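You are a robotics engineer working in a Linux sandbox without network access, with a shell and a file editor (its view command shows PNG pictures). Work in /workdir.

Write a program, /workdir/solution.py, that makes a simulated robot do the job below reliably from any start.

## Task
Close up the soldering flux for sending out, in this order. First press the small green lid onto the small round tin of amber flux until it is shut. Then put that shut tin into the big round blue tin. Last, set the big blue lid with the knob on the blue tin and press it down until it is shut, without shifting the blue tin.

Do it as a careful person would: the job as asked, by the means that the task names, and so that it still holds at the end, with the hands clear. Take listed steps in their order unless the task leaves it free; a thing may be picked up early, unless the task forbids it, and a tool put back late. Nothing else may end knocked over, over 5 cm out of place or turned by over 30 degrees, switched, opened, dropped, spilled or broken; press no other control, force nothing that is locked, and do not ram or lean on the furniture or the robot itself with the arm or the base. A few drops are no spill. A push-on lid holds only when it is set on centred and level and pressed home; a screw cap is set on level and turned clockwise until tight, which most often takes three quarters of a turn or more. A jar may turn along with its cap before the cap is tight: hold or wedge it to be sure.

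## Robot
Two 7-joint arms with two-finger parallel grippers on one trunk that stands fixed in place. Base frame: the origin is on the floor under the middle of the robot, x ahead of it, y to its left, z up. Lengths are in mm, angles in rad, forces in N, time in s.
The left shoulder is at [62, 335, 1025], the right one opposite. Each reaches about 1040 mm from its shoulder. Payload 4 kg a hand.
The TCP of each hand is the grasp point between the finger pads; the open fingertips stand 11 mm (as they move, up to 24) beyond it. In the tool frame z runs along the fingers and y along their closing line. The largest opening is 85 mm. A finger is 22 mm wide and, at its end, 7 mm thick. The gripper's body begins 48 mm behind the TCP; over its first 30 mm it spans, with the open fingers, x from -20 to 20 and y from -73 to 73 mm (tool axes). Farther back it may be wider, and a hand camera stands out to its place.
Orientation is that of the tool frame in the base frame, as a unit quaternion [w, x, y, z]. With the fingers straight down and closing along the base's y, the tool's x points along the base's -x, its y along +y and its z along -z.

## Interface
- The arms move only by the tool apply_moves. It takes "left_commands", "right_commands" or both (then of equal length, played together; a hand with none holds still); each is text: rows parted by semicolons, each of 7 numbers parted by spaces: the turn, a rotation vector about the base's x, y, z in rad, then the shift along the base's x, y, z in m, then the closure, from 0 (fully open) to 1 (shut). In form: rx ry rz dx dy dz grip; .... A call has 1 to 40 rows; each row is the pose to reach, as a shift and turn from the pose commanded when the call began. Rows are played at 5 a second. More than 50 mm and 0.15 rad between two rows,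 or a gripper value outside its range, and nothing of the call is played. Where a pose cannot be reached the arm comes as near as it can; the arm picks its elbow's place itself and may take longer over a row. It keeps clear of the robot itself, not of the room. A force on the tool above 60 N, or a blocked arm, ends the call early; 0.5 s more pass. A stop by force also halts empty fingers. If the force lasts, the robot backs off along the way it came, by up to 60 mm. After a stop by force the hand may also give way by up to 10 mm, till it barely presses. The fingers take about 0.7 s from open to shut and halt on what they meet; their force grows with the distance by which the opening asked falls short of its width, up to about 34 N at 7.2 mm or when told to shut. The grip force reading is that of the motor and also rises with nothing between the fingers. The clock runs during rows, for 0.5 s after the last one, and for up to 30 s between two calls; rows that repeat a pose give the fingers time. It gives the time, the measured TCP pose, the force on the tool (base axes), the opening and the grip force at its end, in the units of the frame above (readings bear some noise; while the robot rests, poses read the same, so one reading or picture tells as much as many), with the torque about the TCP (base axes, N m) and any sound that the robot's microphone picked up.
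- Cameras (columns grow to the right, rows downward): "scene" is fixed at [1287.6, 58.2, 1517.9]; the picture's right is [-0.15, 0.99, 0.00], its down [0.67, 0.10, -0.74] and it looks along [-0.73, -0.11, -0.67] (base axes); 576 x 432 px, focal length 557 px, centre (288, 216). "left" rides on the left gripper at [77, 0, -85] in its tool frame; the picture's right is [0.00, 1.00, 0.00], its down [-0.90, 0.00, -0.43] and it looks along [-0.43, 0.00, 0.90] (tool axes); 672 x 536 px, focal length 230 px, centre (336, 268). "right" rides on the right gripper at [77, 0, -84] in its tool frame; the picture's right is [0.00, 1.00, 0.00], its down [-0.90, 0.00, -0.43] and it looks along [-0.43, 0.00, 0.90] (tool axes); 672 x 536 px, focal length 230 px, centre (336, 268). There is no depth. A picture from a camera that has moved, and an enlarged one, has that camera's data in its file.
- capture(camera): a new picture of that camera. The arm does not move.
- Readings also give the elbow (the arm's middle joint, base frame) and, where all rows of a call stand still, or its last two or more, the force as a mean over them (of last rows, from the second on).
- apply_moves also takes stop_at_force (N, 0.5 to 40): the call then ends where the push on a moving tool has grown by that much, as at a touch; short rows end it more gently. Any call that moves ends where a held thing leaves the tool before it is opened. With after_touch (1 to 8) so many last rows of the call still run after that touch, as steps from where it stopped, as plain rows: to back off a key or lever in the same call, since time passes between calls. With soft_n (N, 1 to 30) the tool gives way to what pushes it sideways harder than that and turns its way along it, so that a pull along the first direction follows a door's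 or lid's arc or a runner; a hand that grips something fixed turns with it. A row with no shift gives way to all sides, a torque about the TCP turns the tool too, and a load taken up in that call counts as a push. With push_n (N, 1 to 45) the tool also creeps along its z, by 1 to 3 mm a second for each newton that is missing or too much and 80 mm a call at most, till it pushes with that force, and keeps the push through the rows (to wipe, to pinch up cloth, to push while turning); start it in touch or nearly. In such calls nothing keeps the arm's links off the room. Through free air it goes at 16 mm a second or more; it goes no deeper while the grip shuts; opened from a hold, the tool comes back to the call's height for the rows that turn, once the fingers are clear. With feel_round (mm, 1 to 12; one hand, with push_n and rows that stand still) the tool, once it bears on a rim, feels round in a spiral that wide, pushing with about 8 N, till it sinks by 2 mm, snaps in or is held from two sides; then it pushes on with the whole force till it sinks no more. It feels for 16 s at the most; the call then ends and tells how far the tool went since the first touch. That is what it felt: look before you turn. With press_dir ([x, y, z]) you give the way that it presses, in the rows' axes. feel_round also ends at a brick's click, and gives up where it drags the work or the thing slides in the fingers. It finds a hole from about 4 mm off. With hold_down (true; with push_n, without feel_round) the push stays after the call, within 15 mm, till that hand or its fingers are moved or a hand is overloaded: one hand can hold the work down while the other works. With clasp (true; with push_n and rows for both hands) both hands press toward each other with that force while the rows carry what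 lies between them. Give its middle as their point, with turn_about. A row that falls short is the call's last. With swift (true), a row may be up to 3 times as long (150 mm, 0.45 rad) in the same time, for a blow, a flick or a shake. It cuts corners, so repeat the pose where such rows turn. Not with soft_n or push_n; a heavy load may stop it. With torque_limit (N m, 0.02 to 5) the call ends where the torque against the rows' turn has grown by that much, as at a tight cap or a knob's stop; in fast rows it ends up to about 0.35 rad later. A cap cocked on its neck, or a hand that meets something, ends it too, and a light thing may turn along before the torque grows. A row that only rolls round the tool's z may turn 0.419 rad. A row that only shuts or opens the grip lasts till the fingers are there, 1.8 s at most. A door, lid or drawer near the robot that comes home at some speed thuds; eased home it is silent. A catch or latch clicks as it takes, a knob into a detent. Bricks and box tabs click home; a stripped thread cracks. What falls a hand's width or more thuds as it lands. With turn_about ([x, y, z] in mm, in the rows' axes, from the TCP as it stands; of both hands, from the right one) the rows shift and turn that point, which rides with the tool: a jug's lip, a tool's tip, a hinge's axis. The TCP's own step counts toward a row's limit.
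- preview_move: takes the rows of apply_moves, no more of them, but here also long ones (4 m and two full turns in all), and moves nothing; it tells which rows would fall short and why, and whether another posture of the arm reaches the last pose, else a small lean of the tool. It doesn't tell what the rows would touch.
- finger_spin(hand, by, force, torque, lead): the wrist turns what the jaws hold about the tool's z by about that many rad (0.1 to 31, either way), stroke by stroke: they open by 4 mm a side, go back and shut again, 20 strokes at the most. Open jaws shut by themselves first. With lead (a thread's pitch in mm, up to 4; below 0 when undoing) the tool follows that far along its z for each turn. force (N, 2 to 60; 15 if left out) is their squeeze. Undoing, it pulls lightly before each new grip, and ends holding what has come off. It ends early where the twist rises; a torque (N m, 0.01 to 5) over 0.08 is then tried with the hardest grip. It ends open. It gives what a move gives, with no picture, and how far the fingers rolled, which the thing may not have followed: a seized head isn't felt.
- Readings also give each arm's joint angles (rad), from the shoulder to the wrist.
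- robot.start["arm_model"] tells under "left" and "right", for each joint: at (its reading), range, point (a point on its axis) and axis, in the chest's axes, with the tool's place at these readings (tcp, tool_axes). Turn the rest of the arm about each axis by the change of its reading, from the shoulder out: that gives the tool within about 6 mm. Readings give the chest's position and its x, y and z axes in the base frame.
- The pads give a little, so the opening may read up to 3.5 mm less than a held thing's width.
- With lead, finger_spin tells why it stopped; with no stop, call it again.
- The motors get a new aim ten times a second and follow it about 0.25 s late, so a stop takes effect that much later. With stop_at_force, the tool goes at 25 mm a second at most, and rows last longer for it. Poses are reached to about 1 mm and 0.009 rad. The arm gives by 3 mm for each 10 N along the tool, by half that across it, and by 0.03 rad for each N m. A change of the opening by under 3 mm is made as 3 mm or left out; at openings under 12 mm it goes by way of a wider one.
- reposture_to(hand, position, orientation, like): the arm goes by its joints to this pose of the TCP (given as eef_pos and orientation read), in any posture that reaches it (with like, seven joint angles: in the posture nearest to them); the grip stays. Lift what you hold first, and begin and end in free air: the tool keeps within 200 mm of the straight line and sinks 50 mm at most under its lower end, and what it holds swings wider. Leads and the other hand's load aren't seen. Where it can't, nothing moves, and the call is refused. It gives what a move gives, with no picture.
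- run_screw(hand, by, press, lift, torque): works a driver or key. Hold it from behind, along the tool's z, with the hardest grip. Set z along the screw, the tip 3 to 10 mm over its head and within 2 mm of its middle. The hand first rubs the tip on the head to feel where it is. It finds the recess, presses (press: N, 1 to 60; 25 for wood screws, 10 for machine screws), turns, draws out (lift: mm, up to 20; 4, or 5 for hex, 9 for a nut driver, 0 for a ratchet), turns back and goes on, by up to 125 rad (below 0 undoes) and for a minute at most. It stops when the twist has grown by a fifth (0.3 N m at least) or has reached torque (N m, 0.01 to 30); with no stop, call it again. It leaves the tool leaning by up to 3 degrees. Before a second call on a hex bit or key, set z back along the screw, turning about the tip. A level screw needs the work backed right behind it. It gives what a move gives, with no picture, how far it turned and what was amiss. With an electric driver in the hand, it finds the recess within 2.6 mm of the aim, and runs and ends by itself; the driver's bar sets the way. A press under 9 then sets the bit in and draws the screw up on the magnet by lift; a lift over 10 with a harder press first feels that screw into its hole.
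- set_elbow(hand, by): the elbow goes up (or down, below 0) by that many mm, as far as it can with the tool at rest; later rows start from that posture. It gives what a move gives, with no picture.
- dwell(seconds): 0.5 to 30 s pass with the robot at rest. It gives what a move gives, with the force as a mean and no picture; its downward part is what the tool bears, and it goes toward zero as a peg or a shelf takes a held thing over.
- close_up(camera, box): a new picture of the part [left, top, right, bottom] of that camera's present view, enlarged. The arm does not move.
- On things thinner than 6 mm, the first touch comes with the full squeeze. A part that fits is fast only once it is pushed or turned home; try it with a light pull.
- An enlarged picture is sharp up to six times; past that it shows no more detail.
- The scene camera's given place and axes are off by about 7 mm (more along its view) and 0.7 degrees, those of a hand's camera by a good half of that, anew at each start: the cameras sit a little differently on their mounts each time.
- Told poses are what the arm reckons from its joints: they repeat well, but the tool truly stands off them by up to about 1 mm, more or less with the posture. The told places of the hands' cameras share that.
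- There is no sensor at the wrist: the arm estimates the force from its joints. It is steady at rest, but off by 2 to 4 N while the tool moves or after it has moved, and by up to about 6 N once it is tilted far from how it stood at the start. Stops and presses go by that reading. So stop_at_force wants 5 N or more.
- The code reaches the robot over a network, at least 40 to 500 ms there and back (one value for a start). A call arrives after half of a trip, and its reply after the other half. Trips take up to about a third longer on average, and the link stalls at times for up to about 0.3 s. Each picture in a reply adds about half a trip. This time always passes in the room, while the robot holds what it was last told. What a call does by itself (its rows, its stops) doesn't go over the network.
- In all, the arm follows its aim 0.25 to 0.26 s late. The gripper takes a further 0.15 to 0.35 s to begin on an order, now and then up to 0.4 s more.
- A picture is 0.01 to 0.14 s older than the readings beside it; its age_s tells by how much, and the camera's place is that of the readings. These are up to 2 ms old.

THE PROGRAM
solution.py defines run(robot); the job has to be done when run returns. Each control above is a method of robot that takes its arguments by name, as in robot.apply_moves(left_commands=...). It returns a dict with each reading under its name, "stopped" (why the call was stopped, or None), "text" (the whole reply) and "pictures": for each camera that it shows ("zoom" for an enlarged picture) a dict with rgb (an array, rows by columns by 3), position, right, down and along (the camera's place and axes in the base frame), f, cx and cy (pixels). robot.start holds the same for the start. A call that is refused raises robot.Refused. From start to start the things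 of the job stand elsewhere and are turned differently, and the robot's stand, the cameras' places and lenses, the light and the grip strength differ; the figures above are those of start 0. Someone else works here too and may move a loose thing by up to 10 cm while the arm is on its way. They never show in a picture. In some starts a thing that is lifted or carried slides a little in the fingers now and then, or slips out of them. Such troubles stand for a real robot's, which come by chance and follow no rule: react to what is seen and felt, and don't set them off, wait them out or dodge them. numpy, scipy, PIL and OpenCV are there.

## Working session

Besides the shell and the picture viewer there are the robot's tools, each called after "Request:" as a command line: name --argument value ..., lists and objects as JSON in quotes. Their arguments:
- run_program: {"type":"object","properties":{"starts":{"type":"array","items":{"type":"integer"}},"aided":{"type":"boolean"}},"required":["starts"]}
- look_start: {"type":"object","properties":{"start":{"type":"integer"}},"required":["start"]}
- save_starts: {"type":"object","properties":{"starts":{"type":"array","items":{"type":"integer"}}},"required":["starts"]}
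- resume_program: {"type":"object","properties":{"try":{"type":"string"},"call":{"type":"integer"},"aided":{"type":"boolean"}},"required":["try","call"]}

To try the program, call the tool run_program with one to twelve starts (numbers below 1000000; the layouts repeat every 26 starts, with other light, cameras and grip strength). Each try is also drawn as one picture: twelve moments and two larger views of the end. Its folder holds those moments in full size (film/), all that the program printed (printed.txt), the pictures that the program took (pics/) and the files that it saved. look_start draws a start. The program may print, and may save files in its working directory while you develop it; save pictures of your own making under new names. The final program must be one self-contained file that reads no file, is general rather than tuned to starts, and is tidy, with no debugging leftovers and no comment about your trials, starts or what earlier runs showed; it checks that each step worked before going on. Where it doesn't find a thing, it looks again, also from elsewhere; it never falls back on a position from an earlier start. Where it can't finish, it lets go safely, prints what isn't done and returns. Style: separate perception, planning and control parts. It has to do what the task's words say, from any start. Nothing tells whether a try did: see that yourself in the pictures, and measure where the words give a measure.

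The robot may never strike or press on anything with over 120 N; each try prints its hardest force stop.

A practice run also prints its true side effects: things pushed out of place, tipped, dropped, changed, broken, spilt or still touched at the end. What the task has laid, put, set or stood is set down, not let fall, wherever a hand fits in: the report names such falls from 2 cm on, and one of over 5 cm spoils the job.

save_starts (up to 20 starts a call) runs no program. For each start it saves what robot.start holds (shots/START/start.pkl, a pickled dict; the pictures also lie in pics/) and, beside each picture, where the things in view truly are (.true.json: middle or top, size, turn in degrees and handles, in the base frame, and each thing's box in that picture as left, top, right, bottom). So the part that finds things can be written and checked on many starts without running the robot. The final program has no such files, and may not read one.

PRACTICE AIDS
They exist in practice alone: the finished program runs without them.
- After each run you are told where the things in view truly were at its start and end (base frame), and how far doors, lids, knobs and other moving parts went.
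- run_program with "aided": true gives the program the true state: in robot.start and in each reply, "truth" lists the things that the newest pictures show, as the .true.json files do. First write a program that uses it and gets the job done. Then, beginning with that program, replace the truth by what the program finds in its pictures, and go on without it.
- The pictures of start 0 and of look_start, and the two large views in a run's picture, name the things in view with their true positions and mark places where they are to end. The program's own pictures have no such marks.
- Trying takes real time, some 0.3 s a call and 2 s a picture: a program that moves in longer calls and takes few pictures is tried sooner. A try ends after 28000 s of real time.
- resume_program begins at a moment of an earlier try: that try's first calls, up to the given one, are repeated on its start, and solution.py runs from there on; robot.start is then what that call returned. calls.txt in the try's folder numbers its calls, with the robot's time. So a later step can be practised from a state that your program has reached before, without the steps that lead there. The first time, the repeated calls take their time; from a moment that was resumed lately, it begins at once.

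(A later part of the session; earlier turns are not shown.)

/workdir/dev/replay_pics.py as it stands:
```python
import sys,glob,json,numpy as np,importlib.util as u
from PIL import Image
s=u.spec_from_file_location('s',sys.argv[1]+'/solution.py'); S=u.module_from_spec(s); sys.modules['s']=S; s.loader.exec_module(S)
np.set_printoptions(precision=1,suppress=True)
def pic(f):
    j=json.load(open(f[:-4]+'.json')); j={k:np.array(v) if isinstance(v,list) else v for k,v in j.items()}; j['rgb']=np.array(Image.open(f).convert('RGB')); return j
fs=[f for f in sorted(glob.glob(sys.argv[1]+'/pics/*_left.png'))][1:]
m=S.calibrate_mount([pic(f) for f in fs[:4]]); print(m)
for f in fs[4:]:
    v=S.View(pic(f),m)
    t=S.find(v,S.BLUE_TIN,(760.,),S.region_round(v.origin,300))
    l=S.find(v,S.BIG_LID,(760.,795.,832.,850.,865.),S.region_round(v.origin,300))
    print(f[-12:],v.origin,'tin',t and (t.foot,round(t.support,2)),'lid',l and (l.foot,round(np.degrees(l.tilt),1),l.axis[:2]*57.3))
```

View /workdir/dev/verify_037.png

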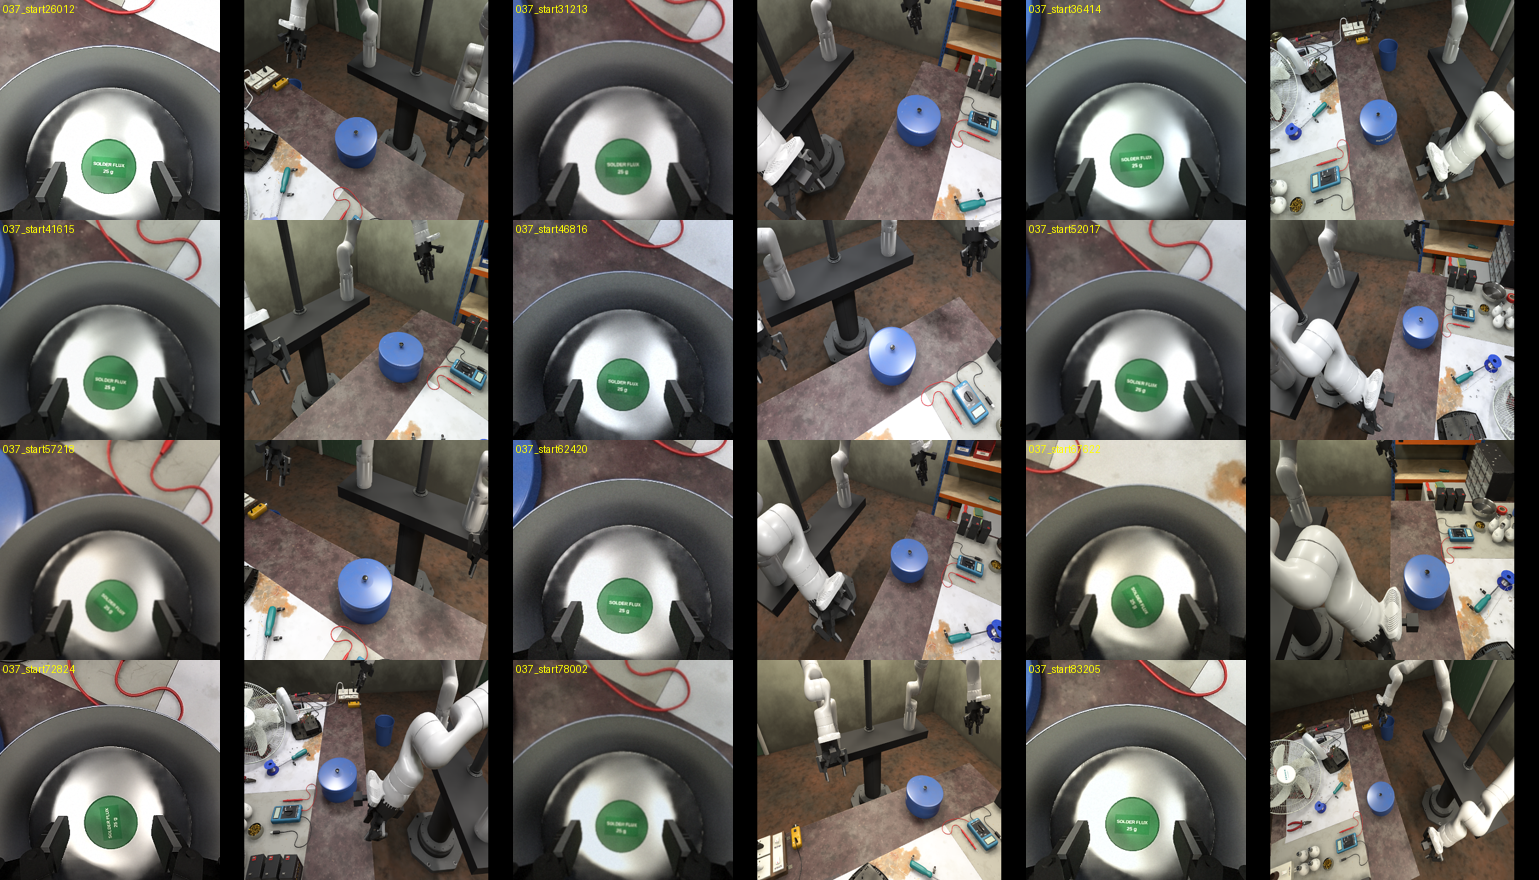

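```bash
cd /workdir && for s in 31213 46816 41615; do echo == $s; python3 dev/replay_pics.py runs/037_start$s | sed 1d | sed 's/array//g; s/_left.png//; s/np.float64//; s/  */ /g' | cut -c1-150; done; cmp solution.py runs/037_start83205/solution.py && echo "solution.py is the tested file"; tail -12 solution.py
```

```text
== 31213
145 [ 782.9 375.7 1025.7] tin None lid (([789.5, 349.5, 759.8]), (1.1), ([-0.8, 0.8]))
149 [ 763.9 100.4 1025.5] tin (([762.9, 95. , 759.5]), 0.87) lid (([790.1, 345.8, 759.5]), (2.8), ([-0.3, -2.8]))
154 [821.2 356.2 951.8] tin None lid (([789.5, 349.1, 759.9]), (0.0), ([0., 0.]))
161 [821.7 356. 911.6] tin None lid (([790. , 348. , 760.5]), (0.0), ([0., 0.]))
168 [ 821.2 355.9 1035.9] tin None lid (([788.6, 348.6, 760.2]), (0.9), ([-0.8, 0.4]))
171 [ 764.3 100.9 1026.8] tin (([762.9, 94.8, 759.3]), 0.86) lid (([789.8, 348.9, 760.5]), (0.0), ([0., 0.]))
176 [819.6 355.9 952.7] tin None lid (([789.1, 348.6, 759.9]), (0.0), ([0., 0.]))
182 [820.1 355.6 911.6] tin None lid (([789. , 347.8, 760.3]), (0.0), ([0., 0.]))
187 [ 809.6 230.9 1030.1] tin (([762.7, 95.2, 759.7]), 0.54) lid (([777.9, 234.4, 878.8]), (0.0), ([0., 0.]))
189 [ 809.6 231. 1030.1] tin (([762.7, 95.2, 759.6]), 0.54) lid (([777.9, 234.5, 878.8]), (0.0), ([0., 0.]))
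192 [ 794.7 91.6 1030.3] tin None lid (([763.1, 95.1, 879. ]), (0.0), ([0., 0.]))
204 [ 794.2 91.9 1026.8] tin None lid (([762.3, 95.1, 831.2]), (0.0), ([0., 0.]))
== 46816
129 [ 684. 316.5 1030.6] tin None lid (([688.4, 298.9, 760.2]), (1.1), ([-1.1, 0.1]))
133 [ 666. 2.9 1030.5] tin (([662.2, 2.1, 759.4]), 0.88) lid (([689. , 298.5, 761.9]), (0.0), ([0., 0.]))
139 [722.8 298.5 957.3] tin None lid (([688.8, 298.8, 760.1]), (0.0), ([0., 0.]))
146 [722.5 298.3 915.4] tin None lid (([688.5, 297.5, 760.5]), (0.0), ([0., 0.]))
150 [ 705.5 127.1 1034.1] tin (([662.1, 1.9, 759.4]), 0.59) lid (([661.5, 0.3, 828.4]), (0.0), ([0., 0.]))
152 [ 705.4 127.1 1034.2] tin (([662. , 1.9, 759.4]), 0.58) lid (([661.4, 0.2, 828.3]), (0.0), ([0., 0.]))
156 [ 692.3 -12.2 1034. ] tin None lid (([659.1, 0.7, 875.3]), (3.9), ([1.5, 3.6]))
166 [ 724.8 289.8 1030.2] tin None lid (([688. , 298.6, 759.8]), (0.0), ([0., 0.]))
169 [ 665.2 2.2 1030.2] tin (([662.3, 2.2, 759.5]), 0.87) lid (([688.7, 299.1, 761.4]), (0.0), ([0., 0.]))
174 [722. 298.3 957.2] tin None lid (([688.1, 298.3, 760.2]), (0.0), ([0., 0.]))
180 [721.9 297.8 915.3] tin None lid (([687.7, 297.3, 760.4]), (0.0), ([0., 0.]))
187 [ 721.2 298.8 1042.4] tin (([661.4, 1.4, 759.8]), 0.42) lid (([685.8, 298.9, 759.9]), (0.0), ([0., 0.]))
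190 [ 664.9 3.3 1030.4] tin (([662.2, 2.2, 759.4]), 0.86) lid (([686.6, 299.1, 761.3]), (0.0), ([0., 0.]))
195 [720. 298.2 957.2] tin None lid (([685.9, 298.2, 760.2]), (0.6), ([-0.2, -0.5]))
201 [719.6 298.2 915.5] tin None lid (([685.6, 297.4, 760.6]), (0.0), ([0., 0.]))
206 [ 705.2 127.4 1034. ] tin (([661.8, 1.7, 759.6]), 0.65) lid (([674.2, 143. , 875.8]), (2.3), ([-1.4, -1.8]))
208 [ 705.2 127.5 1034. ] tin (([661.7, 1.8, 759.6]), 0.63) lid (([674.1, 143.1, 875.8]), (2.4), ([-1.4, -1.9]))
211 [ 693. -13.9 1037. ] tin None lid (([661.9, 1.7, 878.9]), (2.3), ([-1.4, -1.8]))
214 [ 710.1 129.2 1036.1] tin (([662. , 1.9, 759.5]), 0.58) lid (([661.3, 0.2, 828.5]), (0.0), ([0., 0.]))
216 [ 710.1 129.2 1036.2] tin (([662. , 1.9, 759.6]), 0.58) lid (([661.3, 0.2, 828.6]), (0.0), ([0., 0.]))
220 [ 697.1 -9.9 1036.2] tin None lid (([661.9, 2.6, 878.3]), (2.7), ([-1. , -2.5]))
223 [ 712.7 135.3 1036.1] tin (([662.1, 2. , 759.5]), 0.57) lid (([674.7, 141.1, 878.4]), (0.0), ([0., 0.]))
225 [ 712.7 135.4 1036.1] tin (([662.1, 2. , 759.6]), 0.58) lid (([674.7, 141.1, 878.4]), (0.0), ([0., 0.]))
228 [ 699.8 -4.1 1036.9] tin None lid (([663.6, 4.9, 878.5]), (0.0), ([0., 0.]))
231 [ 716. 141. 1036.] tin (([661.7, 1.7, 759.6]), 0.58) lid (([661. , 0. , 828.7]), (0.0), ([0., 0.]))
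233 [ 716. 141. 1035.9] tin (([661.8, 1.8, 759.7]), 0.59) lid (([661.1, 0.1, 828.8]), (0.0), ([0., 0.]))
237 [ 703.4 1.4 1036.6] tin None lid (([663.4, 3.9, 879.8]), (5.0), ([-2.7, -4.2]))
247 [ 726.8 327.8 1026.4] tin None lid (([688.3, 298.7, 760.4]), (0.7), ([-0.7, -0.1]))
250 [ 664.2 2.3 1030.1] tin (([662.1, 2.3, 759.6]), 0.86) lid (([688.9, 299.2, 761.5]), (0.0), ([0., 0.]))
254 [722.6 298.2 957.5] tin None lid (([688.3, 298.6, 760.3]), (0.0), ([0., 0.]))
261 [722.9 297.8 915.1] tin None lid (([688.3, 297.6, 760.3]), (0.0), ([0., 0.]))
265 [ 706.3 127. 1032.7] tin (([661.9, 1.9, 759.4]), 0.61) lid (([661.3, 0.2, 828.3]), (0.0), ([0., 0.]))
267 [ 706.2 127.1 1032.9] tin (([661.9, 1.9, 759.5]), 0.61) lid (([661.2, 0.3, 828.4]), (0.0), ([0., 0.]))
270 [ 693.3 -12.6 1033.9] tin None lid (([662. , 1.6, 879.1]), (0.0), ([0., 0.]))
286 [ 692.7 -11.9 1029.3] tin None lid (([661.9, 2. , 831. ]), (0.6), ([ 0.3, -0.5]))
== 41615
130 [ 686.9 357. 1016.5] tin None lid (([689.4, 349.8, 761.1]), (2.0), ([ 0.2, -2. ]))
134 [ 689.7 90.9 1016.5] tin (([689.6, 93.5, 760. ]), 0.79) lid (([688.6, 350.5, 761.3]), (0.0), ([0., 0.]))
140 [722.4 350.3 944. ] tin None lid (([689.2, 350.8, 760.6]), (0.0), ([0., 0.]))
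147 [721.8 350.6 901.2] tin None lid (([689. , 350.2, 761. ]), (0.0), ([0., 0.]))
151 [ 719.9 220. 1019.2] tin (([689.9, 93.4, 760.1]), 0.57) lid (([689.5, 232.4, 879. ]), (0.0), ([0., 0.]))
153 [ 720. 220.2 1019.3] tin (([690. , 93.4, 760.1]), 0.59) lid (([689.6, 232.6, 879.1]), (0.0), ([0., 0.]))
157 [ 719.9 80.7 1018.4] tin None lid (([688.6, 93.7, 876.8]), (1.4), ([-1., -1.]))
161 [ 722.9 222.3 1020.4] tin (([689.8, 93.8, 760.2]), 0.57) lid (([689.4, 232.9, 879.1]), (0.0), ([0., 0.]))
163 [ 723. 222.3 1019.9] tin (([689.8, 93.7, 760.2]), 0.58) lid (([689.5, 232.9, 878.6]), (0.0), ([0., 0.]))
166 [ 723.1 82.9 1020.6] tin None lid (([689.8, 93.4, 879.3]), (0.0), ([0., 0.]))
182 [ 722.1 84.4 1017. ] tin None lid (([690.2, 93.8, 831.5]), (0.8), ([0.8, 0. ]))
solution.py is the tested file
        if self.flux_packed:
            self.link.snapped = False
            self.persist(self.left, self.shut_blue_tin, lambda: self.blue_shut)


def run(robot):
    job = Job(robot)
    job.run()
    undone = [text for done, text in ((job.flux_shut, "shutting the flux tin"),
                                      (job.flux_packed, "putting it into the blue tin"),
                                      (job.blue_shut, "shutting the blue tin")) if not done]
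    print("Not done: " + ", ".join(undone) + "." if undone else "All three steps are done.")
```

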